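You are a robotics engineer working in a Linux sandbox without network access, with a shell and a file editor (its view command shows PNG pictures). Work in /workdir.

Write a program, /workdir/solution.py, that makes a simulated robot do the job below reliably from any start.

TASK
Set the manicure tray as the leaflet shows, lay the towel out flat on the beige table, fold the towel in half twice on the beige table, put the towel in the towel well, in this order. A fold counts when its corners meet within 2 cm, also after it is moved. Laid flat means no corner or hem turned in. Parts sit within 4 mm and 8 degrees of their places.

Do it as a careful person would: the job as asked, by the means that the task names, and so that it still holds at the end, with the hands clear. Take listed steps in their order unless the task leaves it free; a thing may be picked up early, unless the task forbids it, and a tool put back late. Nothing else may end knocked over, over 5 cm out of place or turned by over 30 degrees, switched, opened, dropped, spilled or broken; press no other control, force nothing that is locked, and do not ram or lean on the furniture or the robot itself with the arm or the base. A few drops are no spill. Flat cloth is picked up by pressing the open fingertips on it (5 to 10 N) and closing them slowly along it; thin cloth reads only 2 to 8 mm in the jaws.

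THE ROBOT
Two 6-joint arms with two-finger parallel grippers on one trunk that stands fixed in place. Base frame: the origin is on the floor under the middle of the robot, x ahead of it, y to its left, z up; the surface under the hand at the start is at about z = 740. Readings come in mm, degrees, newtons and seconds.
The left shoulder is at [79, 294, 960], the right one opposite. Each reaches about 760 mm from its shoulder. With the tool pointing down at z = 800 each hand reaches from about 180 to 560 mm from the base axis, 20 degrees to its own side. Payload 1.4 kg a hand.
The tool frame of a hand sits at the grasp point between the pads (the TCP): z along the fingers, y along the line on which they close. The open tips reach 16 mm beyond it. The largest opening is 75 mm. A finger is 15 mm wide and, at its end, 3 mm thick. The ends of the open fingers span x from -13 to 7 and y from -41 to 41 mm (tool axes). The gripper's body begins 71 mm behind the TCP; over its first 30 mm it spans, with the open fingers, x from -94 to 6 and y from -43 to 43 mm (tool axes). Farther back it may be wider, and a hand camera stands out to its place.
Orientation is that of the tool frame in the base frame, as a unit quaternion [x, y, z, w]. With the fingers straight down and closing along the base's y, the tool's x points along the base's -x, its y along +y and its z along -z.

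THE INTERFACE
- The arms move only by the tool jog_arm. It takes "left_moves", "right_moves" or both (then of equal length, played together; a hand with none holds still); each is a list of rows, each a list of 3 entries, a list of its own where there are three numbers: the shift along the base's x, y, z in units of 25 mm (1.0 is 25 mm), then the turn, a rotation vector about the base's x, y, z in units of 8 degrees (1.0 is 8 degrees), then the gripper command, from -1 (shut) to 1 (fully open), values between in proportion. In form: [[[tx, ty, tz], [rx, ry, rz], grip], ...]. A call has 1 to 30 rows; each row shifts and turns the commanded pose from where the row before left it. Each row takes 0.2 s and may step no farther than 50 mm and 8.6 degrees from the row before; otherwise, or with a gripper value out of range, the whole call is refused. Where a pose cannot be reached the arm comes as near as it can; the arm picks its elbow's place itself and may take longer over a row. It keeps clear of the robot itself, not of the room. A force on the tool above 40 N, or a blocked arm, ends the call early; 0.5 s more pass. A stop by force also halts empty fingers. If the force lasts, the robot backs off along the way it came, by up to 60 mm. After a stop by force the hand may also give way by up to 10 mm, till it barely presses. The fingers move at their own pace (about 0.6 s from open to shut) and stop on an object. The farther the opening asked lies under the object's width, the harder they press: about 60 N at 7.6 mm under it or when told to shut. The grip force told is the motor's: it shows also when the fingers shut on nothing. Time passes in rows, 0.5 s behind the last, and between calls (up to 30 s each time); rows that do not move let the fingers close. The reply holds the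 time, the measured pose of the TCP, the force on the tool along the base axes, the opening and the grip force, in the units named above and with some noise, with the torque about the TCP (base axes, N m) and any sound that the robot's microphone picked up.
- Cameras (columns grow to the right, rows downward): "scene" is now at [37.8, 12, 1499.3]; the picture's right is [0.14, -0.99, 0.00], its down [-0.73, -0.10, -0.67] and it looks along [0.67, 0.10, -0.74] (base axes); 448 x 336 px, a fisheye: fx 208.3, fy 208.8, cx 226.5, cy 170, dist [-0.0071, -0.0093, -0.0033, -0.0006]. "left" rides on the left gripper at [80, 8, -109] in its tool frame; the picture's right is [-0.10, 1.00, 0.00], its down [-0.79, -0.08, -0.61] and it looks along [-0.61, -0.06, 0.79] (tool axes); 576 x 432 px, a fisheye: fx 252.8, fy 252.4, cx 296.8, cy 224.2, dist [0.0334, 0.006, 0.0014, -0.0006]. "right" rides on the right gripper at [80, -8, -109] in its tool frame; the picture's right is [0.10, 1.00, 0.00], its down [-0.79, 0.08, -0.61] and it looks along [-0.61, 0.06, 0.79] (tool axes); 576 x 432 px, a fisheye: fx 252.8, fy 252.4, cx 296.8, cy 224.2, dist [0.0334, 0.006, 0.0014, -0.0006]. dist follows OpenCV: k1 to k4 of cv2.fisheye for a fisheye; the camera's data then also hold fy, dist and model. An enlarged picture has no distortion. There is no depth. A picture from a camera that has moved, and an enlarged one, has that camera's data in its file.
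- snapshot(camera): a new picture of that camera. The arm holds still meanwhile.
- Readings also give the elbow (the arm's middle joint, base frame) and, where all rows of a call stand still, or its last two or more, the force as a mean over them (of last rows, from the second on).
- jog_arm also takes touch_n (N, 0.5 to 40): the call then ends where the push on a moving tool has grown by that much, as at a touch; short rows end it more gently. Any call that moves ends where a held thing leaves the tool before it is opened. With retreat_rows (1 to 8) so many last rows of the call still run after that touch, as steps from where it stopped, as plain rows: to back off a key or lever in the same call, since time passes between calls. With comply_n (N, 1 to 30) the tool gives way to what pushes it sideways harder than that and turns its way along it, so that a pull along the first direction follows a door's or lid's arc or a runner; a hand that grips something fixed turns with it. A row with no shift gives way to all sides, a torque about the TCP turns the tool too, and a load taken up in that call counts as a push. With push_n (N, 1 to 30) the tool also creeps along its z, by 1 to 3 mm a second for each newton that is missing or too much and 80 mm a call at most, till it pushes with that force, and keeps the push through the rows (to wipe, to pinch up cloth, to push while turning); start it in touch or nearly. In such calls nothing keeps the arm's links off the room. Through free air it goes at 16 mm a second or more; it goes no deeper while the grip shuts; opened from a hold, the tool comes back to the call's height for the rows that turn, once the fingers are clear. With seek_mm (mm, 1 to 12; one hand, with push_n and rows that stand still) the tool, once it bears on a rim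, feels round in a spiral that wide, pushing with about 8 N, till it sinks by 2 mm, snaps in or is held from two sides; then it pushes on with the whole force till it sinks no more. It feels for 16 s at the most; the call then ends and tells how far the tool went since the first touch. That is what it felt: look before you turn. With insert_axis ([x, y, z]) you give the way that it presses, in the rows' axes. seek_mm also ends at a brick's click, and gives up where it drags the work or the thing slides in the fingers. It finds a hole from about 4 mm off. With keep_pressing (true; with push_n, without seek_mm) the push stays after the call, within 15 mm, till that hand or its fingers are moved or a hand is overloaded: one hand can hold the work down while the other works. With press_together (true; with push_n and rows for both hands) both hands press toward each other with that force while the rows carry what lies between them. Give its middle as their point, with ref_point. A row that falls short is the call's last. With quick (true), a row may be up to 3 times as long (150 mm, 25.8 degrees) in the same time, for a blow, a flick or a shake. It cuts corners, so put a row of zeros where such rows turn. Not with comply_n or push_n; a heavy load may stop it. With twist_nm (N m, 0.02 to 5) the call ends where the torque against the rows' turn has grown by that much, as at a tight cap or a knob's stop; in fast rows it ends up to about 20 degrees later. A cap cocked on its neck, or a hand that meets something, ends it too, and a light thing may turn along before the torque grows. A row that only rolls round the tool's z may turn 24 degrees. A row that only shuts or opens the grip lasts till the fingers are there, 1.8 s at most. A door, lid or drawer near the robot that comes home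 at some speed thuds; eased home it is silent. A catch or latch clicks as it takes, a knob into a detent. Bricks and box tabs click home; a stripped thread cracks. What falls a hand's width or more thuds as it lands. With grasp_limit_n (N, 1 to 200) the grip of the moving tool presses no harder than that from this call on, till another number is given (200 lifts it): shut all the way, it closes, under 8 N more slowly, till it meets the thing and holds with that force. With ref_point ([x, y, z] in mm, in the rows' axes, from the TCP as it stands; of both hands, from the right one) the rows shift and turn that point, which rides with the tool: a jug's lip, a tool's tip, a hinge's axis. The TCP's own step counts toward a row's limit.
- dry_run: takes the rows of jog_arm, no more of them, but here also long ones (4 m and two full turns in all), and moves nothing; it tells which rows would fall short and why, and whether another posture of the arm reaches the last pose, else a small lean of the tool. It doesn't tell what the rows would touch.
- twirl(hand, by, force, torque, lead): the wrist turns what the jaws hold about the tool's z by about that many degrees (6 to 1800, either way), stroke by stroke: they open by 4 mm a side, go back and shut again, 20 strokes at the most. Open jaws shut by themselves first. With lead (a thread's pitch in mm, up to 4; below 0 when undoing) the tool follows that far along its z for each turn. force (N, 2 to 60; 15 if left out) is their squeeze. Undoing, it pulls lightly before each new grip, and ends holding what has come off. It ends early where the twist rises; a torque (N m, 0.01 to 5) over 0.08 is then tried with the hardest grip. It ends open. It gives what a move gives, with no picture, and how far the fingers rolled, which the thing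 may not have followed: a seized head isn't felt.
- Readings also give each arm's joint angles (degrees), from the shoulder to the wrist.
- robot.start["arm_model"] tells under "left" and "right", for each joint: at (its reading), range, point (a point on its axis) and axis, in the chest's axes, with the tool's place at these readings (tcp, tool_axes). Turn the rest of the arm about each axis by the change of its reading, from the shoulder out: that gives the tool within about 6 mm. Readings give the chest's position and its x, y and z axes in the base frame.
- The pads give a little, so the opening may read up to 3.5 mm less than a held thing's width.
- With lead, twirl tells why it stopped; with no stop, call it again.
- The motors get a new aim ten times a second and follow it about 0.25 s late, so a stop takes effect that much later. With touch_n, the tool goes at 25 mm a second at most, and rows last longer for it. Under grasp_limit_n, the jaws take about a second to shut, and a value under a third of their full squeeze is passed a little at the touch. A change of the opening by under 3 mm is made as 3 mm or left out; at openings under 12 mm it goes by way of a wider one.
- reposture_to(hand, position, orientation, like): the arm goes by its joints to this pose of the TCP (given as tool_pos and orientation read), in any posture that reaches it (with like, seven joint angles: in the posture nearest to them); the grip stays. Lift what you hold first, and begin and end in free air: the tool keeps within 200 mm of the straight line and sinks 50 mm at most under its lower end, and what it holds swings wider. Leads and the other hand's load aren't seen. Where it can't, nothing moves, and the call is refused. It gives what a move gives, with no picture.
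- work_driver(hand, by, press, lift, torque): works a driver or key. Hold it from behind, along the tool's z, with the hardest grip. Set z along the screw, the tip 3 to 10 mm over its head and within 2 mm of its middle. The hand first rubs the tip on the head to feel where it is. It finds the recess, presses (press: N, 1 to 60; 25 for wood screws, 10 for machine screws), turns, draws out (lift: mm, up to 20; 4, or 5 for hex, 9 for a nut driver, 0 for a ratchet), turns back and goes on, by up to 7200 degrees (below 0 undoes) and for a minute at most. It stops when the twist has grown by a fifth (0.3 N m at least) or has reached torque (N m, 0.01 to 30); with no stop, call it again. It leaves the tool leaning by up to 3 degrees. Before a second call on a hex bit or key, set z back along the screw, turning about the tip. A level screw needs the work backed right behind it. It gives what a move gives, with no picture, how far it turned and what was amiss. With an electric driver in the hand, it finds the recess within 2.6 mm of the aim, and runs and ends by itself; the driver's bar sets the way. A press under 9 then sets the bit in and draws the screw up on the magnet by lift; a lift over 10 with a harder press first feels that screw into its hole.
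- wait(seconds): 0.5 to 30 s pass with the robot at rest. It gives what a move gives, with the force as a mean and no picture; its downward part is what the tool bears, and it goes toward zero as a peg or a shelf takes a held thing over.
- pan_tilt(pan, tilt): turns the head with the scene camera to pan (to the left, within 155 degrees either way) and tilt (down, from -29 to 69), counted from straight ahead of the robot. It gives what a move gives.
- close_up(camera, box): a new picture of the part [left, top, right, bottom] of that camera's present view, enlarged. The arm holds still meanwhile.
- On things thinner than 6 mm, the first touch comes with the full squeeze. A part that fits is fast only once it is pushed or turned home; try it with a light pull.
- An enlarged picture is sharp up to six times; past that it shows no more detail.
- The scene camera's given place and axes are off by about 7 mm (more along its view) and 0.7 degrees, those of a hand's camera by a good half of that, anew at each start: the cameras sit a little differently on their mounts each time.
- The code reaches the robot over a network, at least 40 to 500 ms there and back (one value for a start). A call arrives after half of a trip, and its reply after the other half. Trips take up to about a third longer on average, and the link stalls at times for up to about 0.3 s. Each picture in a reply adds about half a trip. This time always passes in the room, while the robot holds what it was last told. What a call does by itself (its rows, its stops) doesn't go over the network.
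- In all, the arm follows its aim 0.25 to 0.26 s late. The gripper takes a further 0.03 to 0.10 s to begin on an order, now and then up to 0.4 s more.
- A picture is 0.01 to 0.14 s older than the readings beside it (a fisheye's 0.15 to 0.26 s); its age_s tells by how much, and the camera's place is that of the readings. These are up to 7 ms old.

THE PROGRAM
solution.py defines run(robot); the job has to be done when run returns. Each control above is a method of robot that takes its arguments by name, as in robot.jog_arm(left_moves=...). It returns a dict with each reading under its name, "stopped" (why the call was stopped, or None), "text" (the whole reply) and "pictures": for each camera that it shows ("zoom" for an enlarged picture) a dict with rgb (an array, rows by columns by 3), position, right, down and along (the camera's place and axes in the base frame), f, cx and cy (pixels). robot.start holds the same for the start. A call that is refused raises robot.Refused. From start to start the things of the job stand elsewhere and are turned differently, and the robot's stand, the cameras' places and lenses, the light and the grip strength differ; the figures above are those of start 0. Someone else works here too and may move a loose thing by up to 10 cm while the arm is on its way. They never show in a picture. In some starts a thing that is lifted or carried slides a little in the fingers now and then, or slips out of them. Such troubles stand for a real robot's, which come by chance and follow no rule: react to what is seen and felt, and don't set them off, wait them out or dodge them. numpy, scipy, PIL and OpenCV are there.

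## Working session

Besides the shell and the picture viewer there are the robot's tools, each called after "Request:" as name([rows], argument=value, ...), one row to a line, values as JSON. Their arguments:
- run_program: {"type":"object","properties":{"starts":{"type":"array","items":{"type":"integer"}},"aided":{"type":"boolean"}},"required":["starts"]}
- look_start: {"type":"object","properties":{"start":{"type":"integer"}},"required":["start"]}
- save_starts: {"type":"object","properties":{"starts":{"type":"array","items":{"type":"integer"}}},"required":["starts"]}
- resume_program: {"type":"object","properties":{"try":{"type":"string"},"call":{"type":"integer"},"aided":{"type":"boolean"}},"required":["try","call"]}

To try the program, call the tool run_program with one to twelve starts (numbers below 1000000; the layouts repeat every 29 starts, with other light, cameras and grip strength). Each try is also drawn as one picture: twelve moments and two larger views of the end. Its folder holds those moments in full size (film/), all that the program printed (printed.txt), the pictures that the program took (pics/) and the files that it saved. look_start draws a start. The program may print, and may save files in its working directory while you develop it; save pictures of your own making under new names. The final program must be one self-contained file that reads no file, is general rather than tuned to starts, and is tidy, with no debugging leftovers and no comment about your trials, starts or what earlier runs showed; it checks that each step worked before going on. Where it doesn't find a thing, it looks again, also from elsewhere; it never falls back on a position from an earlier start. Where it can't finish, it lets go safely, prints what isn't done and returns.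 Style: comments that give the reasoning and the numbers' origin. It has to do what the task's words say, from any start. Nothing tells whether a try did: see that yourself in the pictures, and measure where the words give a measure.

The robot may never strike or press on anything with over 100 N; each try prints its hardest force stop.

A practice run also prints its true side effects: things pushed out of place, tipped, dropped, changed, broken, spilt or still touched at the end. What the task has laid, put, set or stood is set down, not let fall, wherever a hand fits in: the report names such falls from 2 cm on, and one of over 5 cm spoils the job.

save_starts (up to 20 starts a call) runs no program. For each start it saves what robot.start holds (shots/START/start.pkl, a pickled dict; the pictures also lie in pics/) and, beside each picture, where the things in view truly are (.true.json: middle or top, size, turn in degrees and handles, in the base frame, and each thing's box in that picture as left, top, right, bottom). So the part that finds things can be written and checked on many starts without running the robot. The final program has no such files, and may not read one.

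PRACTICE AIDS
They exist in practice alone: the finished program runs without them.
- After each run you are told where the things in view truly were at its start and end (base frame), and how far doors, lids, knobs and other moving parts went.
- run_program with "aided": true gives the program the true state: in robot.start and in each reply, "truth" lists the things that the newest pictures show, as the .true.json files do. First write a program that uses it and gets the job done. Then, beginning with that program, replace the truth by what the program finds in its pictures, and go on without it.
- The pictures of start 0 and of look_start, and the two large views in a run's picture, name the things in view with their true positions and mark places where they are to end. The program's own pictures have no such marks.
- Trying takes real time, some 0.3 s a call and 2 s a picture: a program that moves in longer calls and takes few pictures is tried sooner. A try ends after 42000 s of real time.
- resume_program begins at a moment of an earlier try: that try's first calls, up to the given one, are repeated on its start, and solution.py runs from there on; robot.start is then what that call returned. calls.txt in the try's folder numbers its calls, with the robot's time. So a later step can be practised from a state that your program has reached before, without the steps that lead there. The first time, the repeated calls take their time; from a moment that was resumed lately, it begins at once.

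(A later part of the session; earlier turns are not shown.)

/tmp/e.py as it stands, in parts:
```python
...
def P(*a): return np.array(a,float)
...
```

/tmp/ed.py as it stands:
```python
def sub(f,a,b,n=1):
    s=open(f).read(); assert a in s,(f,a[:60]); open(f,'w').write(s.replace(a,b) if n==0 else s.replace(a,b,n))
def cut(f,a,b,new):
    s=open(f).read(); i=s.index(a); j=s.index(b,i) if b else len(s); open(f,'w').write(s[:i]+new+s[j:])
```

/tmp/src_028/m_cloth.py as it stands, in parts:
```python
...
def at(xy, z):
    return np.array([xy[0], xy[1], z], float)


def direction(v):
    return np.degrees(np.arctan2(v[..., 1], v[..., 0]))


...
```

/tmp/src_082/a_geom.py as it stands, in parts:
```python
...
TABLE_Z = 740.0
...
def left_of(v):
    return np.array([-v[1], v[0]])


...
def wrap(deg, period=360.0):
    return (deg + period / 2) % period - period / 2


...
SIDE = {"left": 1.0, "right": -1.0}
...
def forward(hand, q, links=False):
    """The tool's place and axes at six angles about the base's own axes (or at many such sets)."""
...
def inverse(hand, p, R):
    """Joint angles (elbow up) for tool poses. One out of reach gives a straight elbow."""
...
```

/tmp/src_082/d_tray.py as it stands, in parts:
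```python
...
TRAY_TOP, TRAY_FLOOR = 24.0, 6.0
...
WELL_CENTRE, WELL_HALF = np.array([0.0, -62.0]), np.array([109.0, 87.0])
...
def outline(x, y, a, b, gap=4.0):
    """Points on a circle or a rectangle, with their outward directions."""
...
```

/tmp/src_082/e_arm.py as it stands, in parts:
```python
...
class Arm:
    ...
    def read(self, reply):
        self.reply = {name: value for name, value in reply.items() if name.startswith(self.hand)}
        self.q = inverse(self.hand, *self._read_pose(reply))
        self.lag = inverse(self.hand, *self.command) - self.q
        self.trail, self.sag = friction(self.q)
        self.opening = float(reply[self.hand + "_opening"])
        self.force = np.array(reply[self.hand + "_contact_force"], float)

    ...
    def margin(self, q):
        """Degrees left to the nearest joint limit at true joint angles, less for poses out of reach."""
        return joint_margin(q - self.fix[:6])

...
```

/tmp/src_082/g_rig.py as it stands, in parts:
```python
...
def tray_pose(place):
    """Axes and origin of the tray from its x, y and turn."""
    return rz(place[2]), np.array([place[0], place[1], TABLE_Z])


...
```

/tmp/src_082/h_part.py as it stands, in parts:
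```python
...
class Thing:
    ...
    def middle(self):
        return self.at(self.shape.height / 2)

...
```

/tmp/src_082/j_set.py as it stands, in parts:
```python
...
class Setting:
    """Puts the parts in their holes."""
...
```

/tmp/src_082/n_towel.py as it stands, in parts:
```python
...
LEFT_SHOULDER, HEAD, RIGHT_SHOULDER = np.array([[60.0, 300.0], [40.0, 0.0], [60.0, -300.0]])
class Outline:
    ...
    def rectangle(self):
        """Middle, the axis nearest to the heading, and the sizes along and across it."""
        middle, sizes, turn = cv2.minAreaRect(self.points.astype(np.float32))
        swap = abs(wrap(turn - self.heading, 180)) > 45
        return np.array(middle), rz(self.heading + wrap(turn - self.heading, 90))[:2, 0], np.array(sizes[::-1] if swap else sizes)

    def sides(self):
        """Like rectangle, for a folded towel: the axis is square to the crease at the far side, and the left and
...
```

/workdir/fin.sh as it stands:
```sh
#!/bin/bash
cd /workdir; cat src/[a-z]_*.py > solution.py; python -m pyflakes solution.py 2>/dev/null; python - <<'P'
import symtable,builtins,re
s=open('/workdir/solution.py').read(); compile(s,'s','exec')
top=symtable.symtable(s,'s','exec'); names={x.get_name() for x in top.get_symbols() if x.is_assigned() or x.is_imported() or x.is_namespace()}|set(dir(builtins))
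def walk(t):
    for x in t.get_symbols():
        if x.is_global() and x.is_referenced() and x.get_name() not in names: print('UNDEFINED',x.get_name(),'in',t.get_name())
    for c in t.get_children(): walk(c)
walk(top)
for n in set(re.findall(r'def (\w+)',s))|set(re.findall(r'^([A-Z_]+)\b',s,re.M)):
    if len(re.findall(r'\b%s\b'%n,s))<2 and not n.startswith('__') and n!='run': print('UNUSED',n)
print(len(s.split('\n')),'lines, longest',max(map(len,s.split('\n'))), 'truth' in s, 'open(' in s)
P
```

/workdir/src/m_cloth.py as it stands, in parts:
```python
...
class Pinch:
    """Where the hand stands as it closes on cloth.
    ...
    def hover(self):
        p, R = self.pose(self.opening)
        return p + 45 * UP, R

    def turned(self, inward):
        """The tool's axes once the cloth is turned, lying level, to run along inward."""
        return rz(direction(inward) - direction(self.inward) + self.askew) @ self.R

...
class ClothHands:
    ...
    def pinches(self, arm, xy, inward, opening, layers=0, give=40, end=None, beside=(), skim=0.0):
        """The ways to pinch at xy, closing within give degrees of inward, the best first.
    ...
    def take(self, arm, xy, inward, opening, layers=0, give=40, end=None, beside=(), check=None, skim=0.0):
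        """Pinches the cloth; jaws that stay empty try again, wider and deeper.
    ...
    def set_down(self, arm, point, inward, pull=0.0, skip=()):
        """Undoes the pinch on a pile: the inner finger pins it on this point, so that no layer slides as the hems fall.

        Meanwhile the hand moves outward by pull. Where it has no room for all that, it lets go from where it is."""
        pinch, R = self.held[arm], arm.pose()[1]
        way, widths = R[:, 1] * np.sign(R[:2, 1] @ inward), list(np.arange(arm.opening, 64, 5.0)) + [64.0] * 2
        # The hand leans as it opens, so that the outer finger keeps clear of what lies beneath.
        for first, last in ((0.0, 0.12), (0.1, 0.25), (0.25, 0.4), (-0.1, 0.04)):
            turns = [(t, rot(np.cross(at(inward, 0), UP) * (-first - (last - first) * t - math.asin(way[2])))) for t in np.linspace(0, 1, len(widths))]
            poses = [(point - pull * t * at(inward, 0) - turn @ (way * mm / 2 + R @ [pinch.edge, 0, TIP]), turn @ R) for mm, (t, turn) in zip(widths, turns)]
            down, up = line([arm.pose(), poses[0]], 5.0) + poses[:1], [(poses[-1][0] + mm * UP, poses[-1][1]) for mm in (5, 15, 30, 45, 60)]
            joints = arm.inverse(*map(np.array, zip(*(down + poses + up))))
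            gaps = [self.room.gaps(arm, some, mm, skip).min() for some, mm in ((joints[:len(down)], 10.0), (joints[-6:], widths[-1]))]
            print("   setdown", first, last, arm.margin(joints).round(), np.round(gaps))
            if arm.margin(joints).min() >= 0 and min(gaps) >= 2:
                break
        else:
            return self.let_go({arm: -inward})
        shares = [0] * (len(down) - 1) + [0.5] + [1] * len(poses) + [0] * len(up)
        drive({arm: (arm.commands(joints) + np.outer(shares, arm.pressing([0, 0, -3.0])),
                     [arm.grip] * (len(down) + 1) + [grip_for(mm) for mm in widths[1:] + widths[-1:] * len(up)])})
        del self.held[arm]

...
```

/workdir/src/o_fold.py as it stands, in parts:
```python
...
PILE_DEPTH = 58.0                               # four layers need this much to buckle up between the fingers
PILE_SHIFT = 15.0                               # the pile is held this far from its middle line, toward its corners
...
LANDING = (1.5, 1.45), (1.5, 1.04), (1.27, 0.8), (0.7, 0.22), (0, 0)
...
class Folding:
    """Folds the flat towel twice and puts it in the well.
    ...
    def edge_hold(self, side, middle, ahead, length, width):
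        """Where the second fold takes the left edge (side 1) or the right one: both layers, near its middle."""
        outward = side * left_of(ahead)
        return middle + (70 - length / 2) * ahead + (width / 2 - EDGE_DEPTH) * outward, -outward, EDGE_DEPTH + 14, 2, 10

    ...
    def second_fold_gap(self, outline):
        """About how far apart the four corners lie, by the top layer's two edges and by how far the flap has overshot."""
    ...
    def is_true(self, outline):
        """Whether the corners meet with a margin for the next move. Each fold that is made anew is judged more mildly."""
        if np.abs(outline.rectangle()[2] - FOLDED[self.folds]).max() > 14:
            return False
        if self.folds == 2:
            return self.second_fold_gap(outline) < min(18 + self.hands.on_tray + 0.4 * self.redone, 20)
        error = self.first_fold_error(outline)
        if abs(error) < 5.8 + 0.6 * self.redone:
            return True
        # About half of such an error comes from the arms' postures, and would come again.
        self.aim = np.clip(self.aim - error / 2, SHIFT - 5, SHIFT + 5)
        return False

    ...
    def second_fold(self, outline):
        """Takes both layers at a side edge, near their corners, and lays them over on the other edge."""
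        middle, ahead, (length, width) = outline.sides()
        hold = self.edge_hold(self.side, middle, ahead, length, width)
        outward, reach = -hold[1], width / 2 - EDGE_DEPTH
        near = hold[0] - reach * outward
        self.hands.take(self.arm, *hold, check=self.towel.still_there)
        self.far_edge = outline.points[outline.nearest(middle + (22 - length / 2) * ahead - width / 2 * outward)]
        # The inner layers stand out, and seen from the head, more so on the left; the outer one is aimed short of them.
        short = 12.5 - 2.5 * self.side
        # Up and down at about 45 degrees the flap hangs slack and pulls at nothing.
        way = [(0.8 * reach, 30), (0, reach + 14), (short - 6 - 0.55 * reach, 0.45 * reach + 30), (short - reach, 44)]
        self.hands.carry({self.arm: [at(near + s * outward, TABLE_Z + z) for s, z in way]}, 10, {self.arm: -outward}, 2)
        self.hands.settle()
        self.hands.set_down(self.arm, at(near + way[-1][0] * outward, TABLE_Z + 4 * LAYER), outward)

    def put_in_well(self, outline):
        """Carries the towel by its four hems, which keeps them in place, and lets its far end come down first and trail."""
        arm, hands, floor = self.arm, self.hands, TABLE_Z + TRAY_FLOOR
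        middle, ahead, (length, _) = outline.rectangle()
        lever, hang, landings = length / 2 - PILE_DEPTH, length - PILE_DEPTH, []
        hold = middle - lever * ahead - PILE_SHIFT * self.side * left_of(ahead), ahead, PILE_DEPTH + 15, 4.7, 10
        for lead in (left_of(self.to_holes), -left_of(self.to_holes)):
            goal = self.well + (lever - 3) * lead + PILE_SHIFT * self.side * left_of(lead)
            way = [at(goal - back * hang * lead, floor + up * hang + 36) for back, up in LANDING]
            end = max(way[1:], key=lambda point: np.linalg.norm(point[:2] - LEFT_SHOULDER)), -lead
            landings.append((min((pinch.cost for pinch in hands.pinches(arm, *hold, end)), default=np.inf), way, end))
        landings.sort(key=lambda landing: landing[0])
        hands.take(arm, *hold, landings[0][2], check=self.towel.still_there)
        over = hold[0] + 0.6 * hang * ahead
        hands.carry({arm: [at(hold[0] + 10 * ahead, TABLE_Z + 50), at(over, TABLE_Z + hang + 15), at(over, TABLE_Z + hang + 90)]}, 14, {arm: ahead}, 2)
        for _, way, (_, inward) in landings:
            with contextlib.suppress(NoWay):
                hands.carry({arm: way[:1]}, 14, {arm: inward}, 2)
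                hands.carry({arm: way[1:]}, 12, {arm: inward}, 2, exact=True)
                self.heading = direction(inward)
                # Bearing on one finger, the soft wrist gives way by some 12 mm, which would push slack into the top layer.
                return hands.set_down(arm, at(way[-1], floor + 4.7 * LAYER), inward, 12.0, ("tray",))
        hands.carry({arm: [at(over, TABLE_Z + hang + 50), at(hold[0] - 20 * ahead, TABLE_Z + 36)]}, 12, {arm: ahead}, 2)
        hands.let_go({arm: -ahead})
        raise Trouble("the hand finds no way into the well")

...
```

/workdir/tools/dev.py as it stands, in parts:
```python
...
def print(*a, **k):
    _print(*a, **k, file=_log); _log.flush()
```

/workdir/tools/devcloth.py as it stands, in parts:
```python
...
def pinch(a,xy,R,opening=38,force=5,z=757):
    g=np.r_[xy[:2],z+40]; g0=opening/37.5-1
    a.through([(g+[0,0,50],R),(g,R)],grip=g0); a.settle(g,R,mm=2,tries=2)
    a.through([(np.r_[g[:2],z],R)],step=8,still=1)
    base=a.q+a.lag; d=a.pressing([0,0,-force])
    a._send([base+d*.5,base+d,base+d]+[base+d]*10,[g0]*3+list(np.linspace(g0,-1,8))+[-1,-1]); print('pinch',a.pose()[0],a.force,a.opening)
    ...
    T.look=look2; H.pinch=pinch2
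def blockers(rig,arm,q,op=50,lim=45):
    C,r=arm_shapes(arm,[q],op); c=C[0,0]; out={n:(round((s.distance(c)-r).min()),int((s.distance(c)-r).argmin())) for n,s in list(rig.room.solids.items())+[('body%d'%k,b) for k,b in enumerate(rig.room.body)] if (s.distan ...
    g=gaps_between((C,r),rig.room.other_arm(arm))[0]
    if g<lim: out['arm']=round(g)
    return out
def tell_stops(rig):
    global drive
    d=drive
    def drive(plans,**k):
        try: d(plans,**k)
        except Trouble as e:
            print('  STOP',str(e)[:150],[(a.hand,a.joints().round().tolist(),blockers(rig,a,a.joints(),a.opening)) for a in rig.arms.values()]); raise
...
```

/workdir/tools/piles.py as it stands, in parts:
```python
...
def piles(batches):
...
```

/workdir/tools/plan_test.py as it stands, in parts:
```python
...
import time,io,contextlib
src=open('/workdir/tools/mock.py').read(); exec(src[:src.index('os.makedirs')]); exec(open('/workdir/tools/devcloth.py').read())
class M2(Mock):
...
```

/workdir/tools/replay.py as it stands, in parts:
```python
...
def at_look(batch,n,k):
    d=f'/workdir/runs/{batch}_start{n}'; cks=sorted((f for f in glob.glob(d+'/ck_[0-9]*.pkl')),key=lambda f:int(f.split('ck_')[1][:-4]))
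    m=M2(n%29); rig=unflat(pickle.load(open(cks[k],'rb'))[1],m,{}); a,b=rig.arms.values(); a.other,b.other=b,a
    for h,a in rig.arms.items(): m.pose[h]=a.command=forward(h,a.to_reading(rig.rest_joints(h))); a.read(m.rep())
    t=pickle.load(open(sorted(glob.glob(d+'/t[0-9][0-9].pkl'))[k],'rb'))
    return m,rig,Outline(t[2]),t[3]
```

View /workdir/v/m.png

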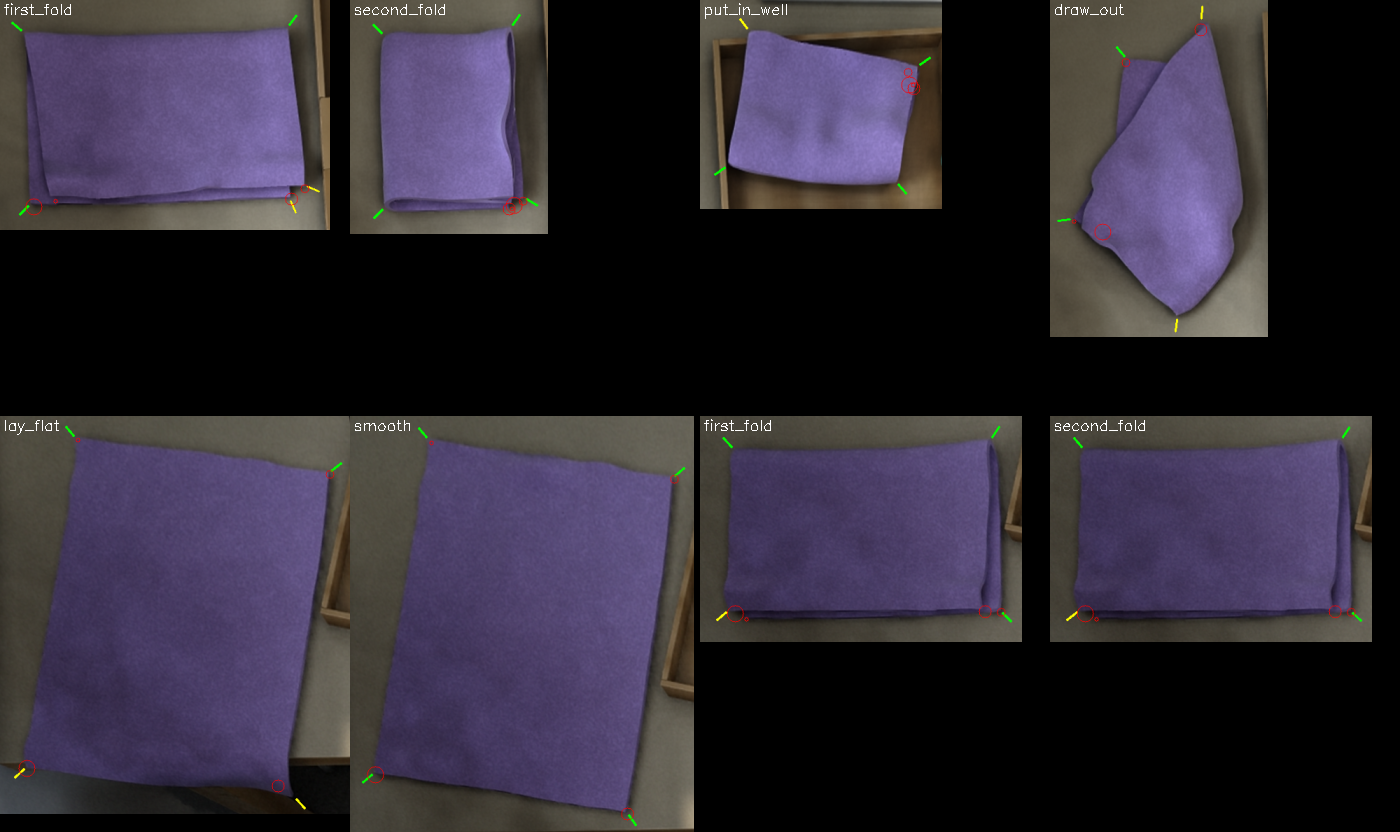

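```bash
cd /workdir && cat tools/wellplan.py; cat tools/replay.py | head -60; cat src/f_room.py
```

```text
exec(open('/workdir/tools/replay.py').read()); exec(open('/workdir/tools/piles.py').read())
done=set()
for d,k,t,*_ in piles(sys.argv[1:]):
    b,n=d.split('_start'); n=int(n)
    if t!='second_fold' or n%29 in done: continue
    done.add(n%29); m,rig,o,c=at_look(b,n,int(k)-1); S=Setting(rig); F=Folding(S); R,p=tray_pose(rig.tray); F.well,F.to_holes=(p+R@at(WELL_CENTRE,0))[:2],R[:2,1]; F.towel.still_there=lambda:0
    H=F.hands; pc=H.plan_carry; out=[]
    def plan(ways,sp,st,inw,lv):
        J=pc(ways,sp,st,inw,lv); a=F.arm; P=H.held[a]; p,R=a.forward(np.array(J[a])); W=P.turned(inw[a]); h=p+R@P.hold
        sl=np.degrees(np.arccos(np.clip(R[:,2]@W[2],-1,1))); tu=wrap(direction(R[...,1])-direction(W[:,1])); ks=[np.linalg.norm(h-w,axis=1).argmin() for w in ways[a]]
        out.append('pitch %d cost %.0f in %.0f slant max %.0f %s turn %s miss %s'%(P.pitch,P.cost,direction(inw[a]),sl.max(),sl[ks].astype(int),tu[ks].astype(int),np.linalg.norm(h[ks]-ways[a],axis=1).astype(int))); return J
    H.plan_carry=plan
    try: F.put_in_well(o)
    except Trouble as e: out.append(str(e))
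    print(n%29,F.well.round(),o.middle.round(),out[1].split("[")[0],*out[2:],flush=True)
# rig and outline of a recorded look, on an ideal robot
__name__='x'
exec(open('/workdir/tools/plan_test.py').read())
_dev=open('/workdir/tools/dev.py').read(); exec(_dev[:_dev.index('_log = open')])
import glob
def at_look(batch,n,k):
    d=f'/workdir/runs/{batch}_start{n}'; cks=sorted((f for f in glob.glob(d+'/ck_[0-9]*.pkl')),key=lambda f:int(f.split('ck_')[1][:-4]))
    m=M2(n%29); rig=unflat(pickle.load(open(cks[k],'rb'))[1],m,{}); a,b=rig.arms.values(); a.other,b.other=b,a
    for h,a in rig.arms.items(): m.pose[h]=a.command=forward(h,a.to_reading(rig.rest_joints(h))); a.read(m.rep())
    t=pickle.load(open(sorted(glob.glob(d+'/t[0-9][0-9].pkl'))[k],'rb'))
    return m,rig,Outline(t[2]),t[3]


def hand_shape():
    """Spheres (x, y, z, radius; tool axes) over the shut gripper, and how each moves as it opens.

    A finger is a wedge: its back edge slants to x = -94 and it thickens from 3 to 33 mm."""
    spheres = []
    for z, back in ((16, -9), (8, -14), (-1, -21), (-10, -30), (-19, -40), (-28, -52), (-37, -70), (-46, -94), (-57, -94)):
        for x in np.linspace(back, 6, int((6 - back) / 13) + 2):
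            spheres += [(x, side * y, z, 0, side) for y in (0, 3 + 0.4 * (16 - z)) for side in (-0.5, 0.5)]
    spheres = [(x, 2 * y, z, r, side) for x, y, z, r, side in spheres]
    spheres += [(x, y, -73, 14, 0) for x in (-82, -56, -30, -6) for y in (-33, -11, 11, 33)]       # rail
    spheres += [(-44, 0, z, 31, 0) for z in (-100, -130, -160)] + [(-82, 0, -100, 18, 0)]          # motors
    spheres += [(x, 0, -124, 12, 0) for x in (10, 35, 60)] + [(88, y, -120, 17, 0) for y in (-8, 8)]  # camera
    return np.array(spheres, float)


HAND_SHAPE = hand_shape()
LOW_THINGS = ("board", "file holder", "pusher holder", "tray")


def arm_shapes(arm, joints, opening):
    """Spheres over the hand, what it carries and the links, for each set of joint angles.

    The centres come twice: where they truly are, and where the robot reads them to be."""
    own = np.vstack([HAND_SHAPE[:, :3] + HAND_SHAPE[:, 4:] * [0, opening, 0], arm.load[:, :3]])
    both = np.array([joints, np.subtract(joints, arm.fix[:6])])
    p, R, (shoulder, elbow, joint, wrist, outward) = forward(arm.hand, both, links=True)
    links = [wrist + 35 * outward, wrist + 62 * outward, joint, joint + 45 * outward, (shoulder + 2 * elbow) / 3]
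    links += [elbow + t * (joint - elbow) for t in (0.0, 0.2, 0.4, 0.6, 0.8)]
    centres = np.concatenate([own @ np.swapaxes(R, -1, -2) + p[..., None, :], np.stack(links, -2)], -2)
    centres[0] = centres[0] @ arm.foot[0].T + arm.foot[1]
    return centres, np.r_[HAND_SHAPE[:, 3], arm.load[:, 3], 36, 36, 44, 36, 44, 52, 48, 44, 42, 42]


def gaps_to(solids, centres, radii):
    gaps, middles = np.full(len(centres), 999.0), centres[:, :len(HAND_SHAPE)].mean(1)
    for solid in solids:
        # The whole hand lies within 170 mm of its middle; farther things can only meet the links.
        near = solid.distance(middles) < 230
        gaps = np.minimum(gaps, (solid.distance(centres[:, -10:]) - radii[-10:]).min(1))
        if near.any():
            gaps[near] = np.minimum(gaps[near], (solid.distance(centres[near]) - radii).min(1))
    return gaps


def gaps_between(shapes, other):
    """Gaps from many postures of one arm to one of the other, less 10 mm for their sway.

    The robot's self-check keeps a hand some 20 to 30 mm farther off the other arm's links."""
    def coarse(centres, radii):
        # Every fifth of the fingers' points will do for this.
        some = (radii > 0) | (np.arange(len(radii)) % 5 == 0)
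        return centres[..., some, :], (radii + np.r_[np.zeros(len(radii) - 10), [16] * 5, [26] * 5])[some]

    (own, radii), (far, far_radii) = coarse(*shapes), coarse(*other)
    apart = [(spatial.distance.cdist(a.reshape(-1, 3), b) - far_radii).min(1) for a, b in zip(own, far)]
    return (np.min(apart, 0).reshape(-1, len(radii)) - radii).min(1) - 10


def nearness(gaps):
    """Cost of coming near things; under 6 mm it outweighs all else."""
    return 0.04 * np.clip(25 - gaps, 0, None) ** 2 + 1000 * (gaps < 6)


def strain(arm, joints):
    """Cost of coming near the joints' limits."""
    return 0.15 * np.clip(10 - arm.margin(np.asarray(joints)), 0, None) ** 2


class Solid:
    """A box, or a cylinder about its own z, that the arms keep clear of."""

    def __init__(self, centre, R, half, cylinder=False):
        self.centre, self.R, self.half, self.cylinder = np.array(centre, float), R, np.array(half, float), cylinder

    def distance(self, points):
        d = np.abs((points - self.centre) @ self.R)
        if self.cylinder:
            d = np.stack([np.hypot(d[..., 0], d[..., 1]) - self.half[0], d[..., 2] - self.half[2]], -1)
        else:
            d = d - self.half
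        return np.linalg.norm(np.maximum(d, 0), axis=-1) + np.minimum(d.max(-1), 0)


def upright_box(low, high):
    return Solid((np.array(low) + high) / 2, np.eye(3), (np.array(high) - low) / 2)


class Room:
    """What stands around the arms, and ways between it."""

    def __init__(self, arms):
        self.arms = arms
        self.solids = {}
        self.caution = 0.0
        # The robot's own beam, mast and arm feet, as far as its self-check keeps an arm off them.
        self.body = [upright_box([-100, -440, 745], [163, 440, 856]), Solid([10, 0, 1200], np.eye(3), [63, 63, 400], True)]
        self.body += [Solid([60, 300 * side, 920], np.eye(3), [60, 60, 75], True) for side in SIDE.values()]

    @contextlib.contextmanager
    def careful(self, mm):
        """Meanwhile every gap counts as so much less; for ways that the self-check has refused."""
        self.caution = mm
        try:
            yield
        finally:
            self.caution = 0.0

    def floor(self, points, margin):
        """Height of the table, or of the low things on it, under these points; edges count margin mm wider."""
        height = np.full(points.shape[:-1], TABLE_Z)
        for name in LOW_THINGS:
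            if name in self.solids:
                solid = self.solids[name]
                own = (points[..., :2] - solid.centre[:2]) @ solid.R[:2, :2]
                height[(np.abs(own) < solid.half[:2] + margin).all(-1)] = solid.centre[2] + solid.half[2]
                if name == "tray":
                    height[(np.abs(own - WELL_CENTRE) < WELL_HALF - margin).all(-1)] = TABLE_Z + TRAY_FLOOR
        return height

    def other_arm(self, arm):
        centres, radii = arm_shapes(arm.other, [arm.other.joints()], arm.other.opening)
        return centres[:, 0], radii

    def gaps(self, arm, joints, opening, skip=()):
        """For each set of joint angles the least distance to anything, the other arm included."""
        gaps, shapes = self.gaps_to_things(arm, joints, opening, skip)
        return np.minimum(gaps, gaps_between(shapes, self.other_arm(arm)) - self.caution)

    def gaps_to_things(self, arm, joints, opening, skip=()):
        (centres, read), radii = shapes = arm_shapes(arm, joints, opening)
        # The fingertips have to work near the table, so there the gap counts from their
        # own level: it is only asked that the rest of the hand stays higher up.
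        slack = np.zeros(len(radii))
        slack[:len(HAND_SHAPE)] = np.clip(HAND_SHAPE[:, 2] + 40, 0, 56) * 0.5
        slack[len(HAND_SHAPE):len(HAND_SHAPE) + len(arm.load)] = 30
        # The self-check goes by the joints' readings, not by their true angles.
        return np.min([(centres[..., 2] - radii + slack).min(1) - TABLE_Z,
                       gaps_to([solid for name, solid in self.solids.items() if name not in skip], centres, radii) - self.caution / 3,
                       gaps_to(self.body, centres, radii) + 12, gaps_to(self.body, read, radii) - 4 - self.caution], 0), shapes

    def route(self, arm, goal, opening, start=None, skip=(), keep=25.0):
        """Corners in joint space of a short way to goal that keeps so many mm off things.

        The shortest way through a set of likely and random postures is tried leg by leg."""
        start = arm.joints() if start is None else start
        ends = self.gaps(arm, [start, goal], opening, skip)
        ends_p = arm.forward([start, goal])[0]

        def clear(joints):
            away = np.linalg.norm(arm.forward(joints)[0][:, None] - ends_p, axis=2)
            need = np.minimum(keep, (np.minimum(ends, 12.0) - 3.0 + 0.1 * away).min(1))
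            return self.gaps(arm, joints, opening, skip) >= need

        def raised(q, mm):
            p, R = arm.forward(q)
            for lean in (0, 15, 30):
                heading = rz(arm.heading(p))
                up = arm.inverse(p + mm * UP, heading @ ry(-lean) @ heading.T @ R)
                if arm.margin(up) > 2:
                    return up
            return q

        if clear(arm.curve([goal], 25.0, start)).all():
            return [goal]
        rng = np.random.default_rng(0)
        vias = [raised(q, mm) for q in (start, (start + goal) / 2, goal) for mm in (40, 90, 160)]
        vias += [np.array([q[0], -10, -5, -20, 0, q[5]]) for q in (start, goal)]
        vias += [start + (goal - start) * rng.uniform() + rng.normal(0, 0.3 + k / 70, 6) * [20, 20, 20, 25, 20, 40]
                 - [0, 12, 0, 0, 0, 0] for k in range(90)]
        vias += [arm.inverse(p + rng.normal(0, 50, 3) + 50 * UP, R) for p, R in map(arm.forward, (start, goal)) for _ in range(25)]
        vias = np.array(vias)[arm.margin(np.array(vias)) > 2]
        nodes = np.vstack([start, goal, vias[clear(vias)]])
        cost = spatial.distance.squareform(spatial.distance.pdist(nodes * [1, 1, 1, 0.6, 0.6, 0.3]) + 8.0)
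        tried = set()
        for _ in range(60):
            before = csgraph.dijkstra(cost, indices=1, return_predecessors=True)[1]
            if before[0] < 0:
                break
            way = [0]
            while way[-1] != 1:
                way.append(before[way[-1]])
            for a, b in zip(way[:-1], way[1:]):
                if (a, b) not in tried and not clear(arm.curve([nodes[b]], 25.0, nodes[a])).all():
                    cost[a, b] = cost[b, a] = 0.0
                    break
                tried.add((a, b))
            else:
                return list(nodes[way[1:]])
        if keep < 25:
            raise NoWay("no clear way for the %s arm" % arm.hand)
        first, last = (self.way_out(arm, q, opening, skip) for q in (start, goal))
        return first[1:] + self.route(arm, last[-1], opening, first[-1], skip, 12.0) + last[-2::-1]

    def way_out(self, arm, q, opening, skip):
        """Small steps out of a tight place, each to where the arm is freest."""
        rng, way, gap = np.random.default_rng(0), [q], self.gaps(arm, [q], opening, skip)[0]
        for _ in range(14):
            tries = np.array([t for t in way[-1] + rng.normal(0, 1, (60, 6)) * [1.2, 1.5, 2, 3, 3, 4] if arm.margin(t) > 0] or way[-1:])
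            gaps = self.gaps(arm, tries, opening, skip)
            if gap > 50 or gaps.max() <= gap:
                break
            way, gap = way + [tries[gaps.argmax()]], gaps.max()
        return way

    def travel(self, arm, goal, opening=None, step=35.0, skip=(), then=()):
        """Goes to goal on a way that the self-check passes, as it must the joint angles that then follow."""
        for caution in (0.0, 12.0, 30.0):
            with self.careful(caution):
                corners = self.route(arm, goal, max(arm.opening, opening or 0.0), skip=skip)
            if allowed({arm: arm.curve(corners, step) + list(then)}):
                return arm.swing(corners, opening, step)
        raise NoWay("the %s arm would meet the robot itself" % arm.hand)
```

```bash
cd /workdir && python - <<'E'
import sys; sys.path.insert(0,'/tmp')
from ed import *
f='src/m_cloth.py'
sub(f,'''            print("   setdown", first, last, arm.margin(joints).round(), np.round(gaps))
''','')
sub(f,'((0.0, 0.12), (0.1, 0.25), (0.25, 0.4), (-0.1, 0.04))','((0.0, 0.12), (0.1, 0.25), (0.25, 0.4))')
E
cat tools/piles.py | head -30; cat > tools/wellplan2.py <<'E'
exec(open('/workdir/tools/replay.py').read()); exec(open('/workdir/tools/piles.py').read())
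done=set()
for d,k,t,*_ in piles(sys.argv[2:]):
  b,n=d.split('_start'); n=int(n)
  if t!='second_fold' or n%29 in done: continue
  done.add(n%29)
  if n%29%4!=int(sys.argv[1]): continue
  for hand in ('left','right'):
    m,rig,o,c=at_look(b,n,int(k)-1); S=Setting(rig); F=Folding(S); R,p=tray_pose(rig.tray); F.well,F.to_holes=(p+R@at(WELL_CENTRE,0))[:2],R[:2,1]; F.towel.still_there=lambda:0
    F.side=1 if c[:,1].mean()<o.middle[1] else -1
    F.arm=rig.arms[hand]; LEFT_SHOULDER=np.array([60,300*SIDE[hand]])
    H=F.hands; pc=H.plan_carry; out=[]
    def plan(ways,sp,st,inw,lv):
        J=pc(ways,sp,st,inw,lv); a=F.arm; P=H.held[a]; p,R=a.forward(np.array(J[a])); W=P.turned(inw[a]); h=p+R@P.hold
        sl=np.degrees(np.arccos(np.clip(R[:,2]@W[2],-1,1))); tu=wrap(direction(R[...,1])-direction(W[:,1])); ks=[np.linalg.norm(h-w,axis=1).argmin() for w in ways[a]]
        out.append('pitch %d cost %.0f in %.0f slant max %.0f %s turn %s miss %s'%(P.pitch,P.cost,direction(inw[a]),sl.max(),sl[ks].astype(int),tu[ks].astype(int),np.linalg.norm(h[ks]-ways[a],axis=1).astype(int))); return J
    H.plan_carry=plan; H.let_go=lambda *a: out.append('DROP'); H.pinch=(lambda f: lambda a,p:(f(a,p),12.0)[1])(H.pinch)
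    try: F.put_in_well(o)
    except Trouble as e: out.append(str(e))
    print(n%29,hand[0],F.well.round(),o.middle.round(),*([out[1].split("[")[0]]+[x.split('slant max')[-1] for x in out[2:]] if len(out)>2 else out),flush=True)
E
nproc; python tools/build.py exp26.py; (for i in 0 1 2 3; do OMP_NUM_THREADS=1 timeout 560 python tools/wellplan2.py $i 083 082 080 079 078 077 076 075 074 073 072 070 069 068 067 066 > /tmp/wp$i.txt 2>&1 & done; wait); sort -n -s /tmp/wp?.txt | tr -s ' ' | cut -c1-200
```

```text
# all recorded piles: (dir, index, tag, rgb, low, points, corners)
import glob,pickle,re,numpy as np
def piles(batches):
    out=[]
    for d in sorted(sum((glob.glob('/workdir/runs/%s_*'%b) for b in batches),[])):
        try: tags=[l.split()[0] for l in open(d+'/log.txt') if re.match(r'\S+ call \d+ t \d+ \[\[',l)]
        except OSError: continue
        fs=sorted(glob.glob(d+'/t[0-9][0-9].pkl'))
        if len(fs)!=len(tags): continue
        for f,t in zip(fs,tags):
            if t in ('second_fold','put_in_well','H0','H20','H38'): out.append((d.split('/')[-1],f[-6:-4],t)+pickle.load(open(f,'rb')))
    return out
2
UNDEFINED load_cal in run
UNDEFINED tell_stops in run
UNDEFINED fake_set in run
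UNDEFINED spy in run
UNDEFINED watch in run
UNDEFINED capped in run
0 l [362. 9.] [403. 391.] pitch 0 cost 5 in 90 slant max 9 1 [0 0 0 0] turn [0 0 0 0] miss [0 5 1 0]
0 r [362. 9.] [403. 391.] the right hand cannot get at the cloth
1 l [317. -48.] [401. 336.] pitch 0 cost 4 in 88 slant max 1 1 [0 0 0 0] turn [0 0 0 0] miss [4 0 1 0]
1 r [317. -48.] [401. 336.] the right hand cannot get at the cloth
2 l [ 389. -144.] [406. 334.] pitch 30 cost 18 in 177 slant max 6 10 [ 0 0 0 10] turn [0 0 0 0] miss [4 0 4 0]
2 r [ 389. -144.] [406. 334.] the right hand cannot get at the cloth
3 l [428. -62.] [413. 333.] pitch 10 cost 30 in 93 slant max 16 10 [0 0 0 9] turn [0 0 0 0] miss [4 1 3 0]
3 r [428. -62.] [413. 333.] the right hand cannot get at the cloth
4 l [423. -60.] [413. 432.] pitch 30 cost 14 in -170 slant max 6 1 [0 0 0 0] turn [0 0 0 0] miss [3 3 0 0]
4 r [423. -60.] [413. 432.] the right hand cannot get at the cloth
5 l [436. -35.] [488. 141.] pitch 30 cost 16 in 156 slant max 12 5 [0 0 0 4] turn [0 0 0 1] miss [1 5 5 0]
5 r [436. -35.] [488. 141.] pitch 38 cost 18 in -24 slant max 10 10 [0 0 9 9] turn [0 0 0 0] miss [4 0 4 0]
6 l [486. 6.] [419. 383.] pitch 0 cost 35 in 99 slant max 12 12 [ 0 0 0 11] turn [0 0 0 6] miss [5 1 3 0]
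6 r [486. 6.] [419. 383.] the right hand cannot get at the cloth
7 l [386. 61.] [397. 416.] pitch 20 cost 13 in -153 slant max 9 1 [0 0 0 0] turn [0 0 0 0] miss [3 2 2 0]
7 r [386. 61.] [397. 416.] the right hand cannot get at the cloth
8 l [370. -99.] [407. 293.] pitch 0 cost 28 in 95 slant max 1 12 [ 0 0 0 11] turn [0 0 0 0] miss [1 5 5 0]
8 r [370. -99.] [407. 293.] the right hand cannot get at the cloth
9 l [409. 10.] [385. 359.] pitch 20 cost 9 in -174 slant max 19 1 [0 0 0 0] turn [0 0 0 0] miss [1 5 5 0]
9 r [409. 10.] [385. 359.] the right hand cannot get at the cloth
10 l [ 354. -124.] [405. 282.] pitch 10 cost 26 in 107 slant max 7 9 [0 0 0 9] turn [ 0 0 0 -2] miss [5 1 0 0]
10 r [ 354. -124.] [405. 282.] the right hand cannot get at the cloth
11 l [435. 71.] [411. 270.] pitch 0 cost 4 in 170 slant max 2 1 [0 0 0 0] turn [0 0 0 0] miss [3 0 1 0]
11 r [435. 71.] [411. 270.] pitch 38 cost 54 in -10 slant max 19 13 [12 8 9 9] turn [-8 -3 0 0] miss [2 1 2 0]
12 l [316. -78.] [475. 369.] pitch 20 cost 9 in 133 slant max 9 1 [0 0 0 0] turn [0 0 0 0] miss [0 4 5 0]
12 r [316. -78.] [475. 369.] the right hand cannot get at the cloth
13 l [447. -79.] [394. 277.] pitch 30 cost 16 in 180 slant max 6 1 [0 0 0 0] turn [0 0 0 0] miss [3 3 0 0]
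13 r [447. -79.] [394. 277.] pitch 38 cost 61 in -0 slant max 25 19 [7 7 0 0] turn [-21 -7 0 0] miss [5 1 1 0]
14 l [327. 1.] [405. 382.] pitch -10 cost 12 in 87 slant max 10 10 [0 0 0 0] turn [0 0 0 0] miss [4 1 2 0]
14 r [327. 1.] [405. 382.] the right hand cannot get at the cloth
15 l [396. -36.] [400. 355.] pitch 0 cost 4 in 82 slant max 9 1 [0 0 0 0] turn [0 0 0 0] miss [4 2 0 0]
15 r [396. -36.] [400. 355.] the right hand cannot get at the cloth
16 l [356. -22.] [409. 384.] pitch 0 cost 4 in 104 slant max 1 2 [0 0 0 0] turn [0 0 0 0] miss [3 2 2 0]
16 r [356. -22.] [409. 384.] the right hand cannot get at the cloth
18 l [ 389. -105.] [389. 285.] pitch 10 cost 28 in 79 slant max 10 10 [0 0 0 9] turn [0 0 0 0] miss [3 3 0 0]
18 r [ 389. -105.] [389. 285.] pitch 38 cost 26 in -101 slant max 34 1 [0 0 0 0] turn [0 0 0 0] miss [1 4 1 0]
20 l [331. -84.] [396. 128.] pitch 10 cost 6 in 90 slant max 9 3 [0 0 0 0] turn [0 0 0 0] miss [1 5 0 0]
20 r [331. -84.] [396. 128.] pitch 0 cost 4 in -90 slant max 34 1 [0 0 0 0] turn [0 0 0 0] miss [1 3 1 0]
21 l [417. 97.] [451. 283.] pitch 0 cost 4 in 175 slant max 13 1 [0 0 0 0] turn [0 0 0 0] miss [0 4 5 0]
21 r [417. 97.] [451. 283.] the right hand cannot get at the cloth
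22 l [378. -31.] [396. 244.] pitch 0 cost 4 in 107 slant max 1 1 [0 0 0 0] turn [0 0 0 0] miss [1 5 0 0]
22 r [378. -31.] [396. 244.] pitch 30 cost 14 in -73 slant max 29 1 [0 0 0 0] turn [0 0 0 0] miss [0 5 0 0]
23 l [ 501. -112.] [404. 90.] pitch 38 cost 50 in 93 slant max 2 8 [0 0 3 8] turn [-1 0 1 -4] miss [4 0 4 0] DROP
23 r [ 501. -112.] [404. 90.] pitch 0 cost 14 in -87 slant max 27 11 [8 0 0 0] turn [0 0 0 0] miss [5 0 3 0]
25 l [ 509. -104.] [419. 367.] pitch 38 cost 54 in 179 slant max 7 9 [0 0 0 8] turn [0 0 0 7] miss [4 0 4 0] DROP
25 r [ 509. -104.] [419. 367.] the right hand cannot get at the cloth
26 l [363. -10.] [400. 236.] pitch 0 cost 4 in 101 slant max 1 1 [0 0 0 0] turn [-20 -5 0 0] miss [2 2 4 0]
26 r [363. -10.] [400. 236.] pitch 30 cost 14 in -79 slant max 29 1 [0 0 0 0] turn [0 0 0 0] miss [1 2 5 0]
27 l [481. 129.] [369. 446.] pitch 20 cost 9 in 168 slant max 11 1 [0 0 0 0] turn [0 0 0 0] miss [4 0 1 0]
27 r [481. 129.] [369. 446.] the right hand cannot get at the cloth
28 l [309. -85.] [415. 367.] pitch -10 cost 13 in 107 slant max 10 1 [0 0 0 0] turn [0 0 0 0] miss [3 2 2 0]
28 r [309. -85.] [415. 367.] the right hand cannot get at the cloth
```

```bash
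cd /workdir && python - <<'E'
import sys; sys.path.insert(0,'/tmp')
from ed import *
f='src/o_fold.py'
cut(f,'''        arm, hands, floor = self.arm, self.hands, TABLE_Z + TRAY_FLOOR''','''        over = hold[0] + 0.6''','''        hands, floor = self.hands, TABLE_Z + TRAY_FLOOR
        middle, ahead, (length, _) = outline.rectangle()
        lever, hang, landings = length / 2 - PILE_DEPTH, length - PILE_DEPTH, []
        hold = middle - lever * ahead - PILE_SHIFT * self.side * left_of(ahead), ahead, PILE_DEPTH + 15, 4.7, 10
        for lead in (left_of(self.to_holes), -left_of(self.to_holes)):
            goal = self.well + (lever - 3) * lead + PILE_SHIFT * self.side * left_of(lead)
            way = [at(goal - back * hang * lead, floor + up * hang + 36) for back, up in LANDING]
            # The right arm has to pass over the parts, so it is only taken where it reaches much better.
            for arm, shoulder, cost in ((self.towel.left, LEFT_SHOULDER, 0), (self.towel.right, RIGHT_SHOULDER, 20)):
                end = max(way[1:], key=lambda point: np.linalg.norm(point[:2] - shoulder)), -lead
                landings.append((cost + min((pinch.cost for pinch in hands.pinches(arm, *hold, end)), default=np.inf), arm, way, end))
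        landings.sort(key=lambda landing: landing[0])
        _, arm, _, end = landings[0]
        hands.take(arm, *hold, end, check=self.towel.still_there)
''')
sub(f,'''        for _, way, (_, inward) in landings:''','''        for way, (_, inward) in [landing[2:] for landing in landings if landing[1] is arm]:''')
E
python tools/build.py exp26.py >/dev/null; cat > /tmp/t.py <<'E'
exec(open('/workdir/tools/replay.py').read())
_d=open('/workdir/tools/devcloth.py').read(); exec(_d[_d.index('def blockers'):_d.index('def tell_stops')])
m,rig,o,c=at_look('083',27,4); S=Setting(rig); F=Folding(S); H=F.hands
middle,ahead,(length,width)=o.sides(); print(middle,ahead,length,width,rig.tray,rig.side)
for side in (1,-1):
  hold=F.edge_hold(side,middle,ahead,length,width)
  for da in (-30,-15,0,15):
    for give in (10,20):
      w=H.pinches(F.arm,hold[0]+da*ahead,*hold[1:4],give); print(side,da,give,[(int(p.cost),p.pitch,p.askew,int(p.yaw)) for p in w[:3]])
hold=F.edge_hold(-1,middle,ahead,length,width)
for sense in (-90,90):
  for pitch in (-30,-10,0,20,38):
    P=Pinch(hold[0],TABLE_Z,at(hold[1],0),direction(hold[1])+sense,pitch,hold[2],2,0)
    for w,pose in ((58,P.hover()),(58,P.pose(58)),(10,P.pose(10))):
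        q=F.arm.inverse(*pose); print(sense,pitch,w,int(F.arm.margin(q)),blockers(rig,F.arm,q,w,15),end=' | ')
    print()
E
python /tmp/t.py
```

```text
[397.3 397.2] [1. 0.] 174.05709838867188 273.9487714454349 [469.1  73.3 168.1] 582.0
1 -30 10 []
1 -30 20 [(40, np.int64(-30), np.int64(-20), -18)]
1 -15 10 []
1 -15 20 [(43, np.int64(-30), np.int64(-20), -18)]
1 0 10 []
1 0 20 [(30, np.int64(-20), np.int64(-20), -18)]
1 15 10 []
1 15 20 [(27, np.int64(-20), np.int64(-20), -18)]
-1 -30 10 [(7, np.int64(20), np.int64(0), 1), (12, np.int64(30), np.int64(0), 1), (17, np.int64(38), np.int64(0), 1)]
-1 -30 20 [(6, np.int64(10), np.int64(-10), -8), (7, np.int64(20), np.int64(0), 1), (7, np.int64(0), np.int64(-10), -8)]
-1 -15 10 [(25, np.int64(20), np.int64(-10), -8), (28, np.int64(44), np.int64(0), 1), (28, np.int64(30), np.int64(-10), -8)]
-1 -15 20 [(13, np.int64(20), np.int64(-10), -8), (16, np.int64(30), np.int64(-10), -8), (19, np.int64(10), np.int64(-20), -18)]
-1 0 10 []
-1 0 20 [(30, np.int64(30), np.int64(-20), -18), (35, np.int64(38), np.int64(-20), -18), (41, np.int64(44), np.int64(-20), -18)]
-1 15 10 []
-1 15 20 []
-90 -30 58 4 {} | -90 -30 58 10 {'tray': (-11, 58)} | -90 -30 10 10 {} | 
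-90 -10 58 32 {} | -90 -10 58 34 {'tray': (-10, 26)} | -90 -10 10 34 {} | 
-90 0 58 39 {} | -90 0 58 40 {'tray': (-8, 26)} | -90 0 10 40 {} | 
-90 20 58 47 {} | -90 20 58 44 {'tray': (-7, 14)} | -90 20 10 44 {} | 
-90 38 58 26 {} | -90 38 58 24 {'tray': (-6, 14)} | -90 38 10 24 {} | 
90 -30 58 -50 {} | 90 -30 58 -50 {'tray': (-8, 23)} | 90 -30 10 -55 {} | 
90 -10 58 -49 {} | 90 -10 58 -49 {'tray': (-7, 23)} | 90 -10 10 -52 {} | 
90 0 58 -49 {} | 90 0 58 -49 {'tray': (-8, 39)} | 90 0 10 -50 {} | 
90 20 58 -49 {} | 90 20 58 -49 {'tray': (-5, 39)} | 90 20 10 -49 {} | 
90 38 58 -50 {} | 90 38 58 -50 {'tray': (-10, 39)} | 90 38 10 -49 {} | 
```

```bash
cd /workdir && python - <<'E'
import sys; sys.path.insert(0,'/tmp')
from ed import *
f='src/o_fold.py'
sub(f,'''        hold = self.edge_hold(self.side, middle, ahead, length, width)
        outward, reach''','''        # Where the tray or the wall leaves the outer finger no room, the hand tries nearer to the corners, or farther off.
        holds = [self.edge_hold(self.side, middle + mm * ahead, ahead, length, width) for mm in (0, -15, -30, 20)]
        hold = next((hold for hold in holds if self.hands.pinches(self.arm, *hold)), holds[0][:4] + (20,))
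        outward, reach''')
sub(f,'''            return self.second_fold_gap(outline) < min(18 + self.hands.on_tray + 0.4 * self.redone, 20)''','''            # In the well the edges show less clearly, and taking the towel out again may upset the parts.
            return self.second_fold_gap(outline) < (22 if self.hands.on_tray else min(18 + 0.4 * self.redone, 20))''')
E
./fin.sh; cp solution.py /tmp/final_084.py
```

```text
3158 lines, longest 157 False False
```

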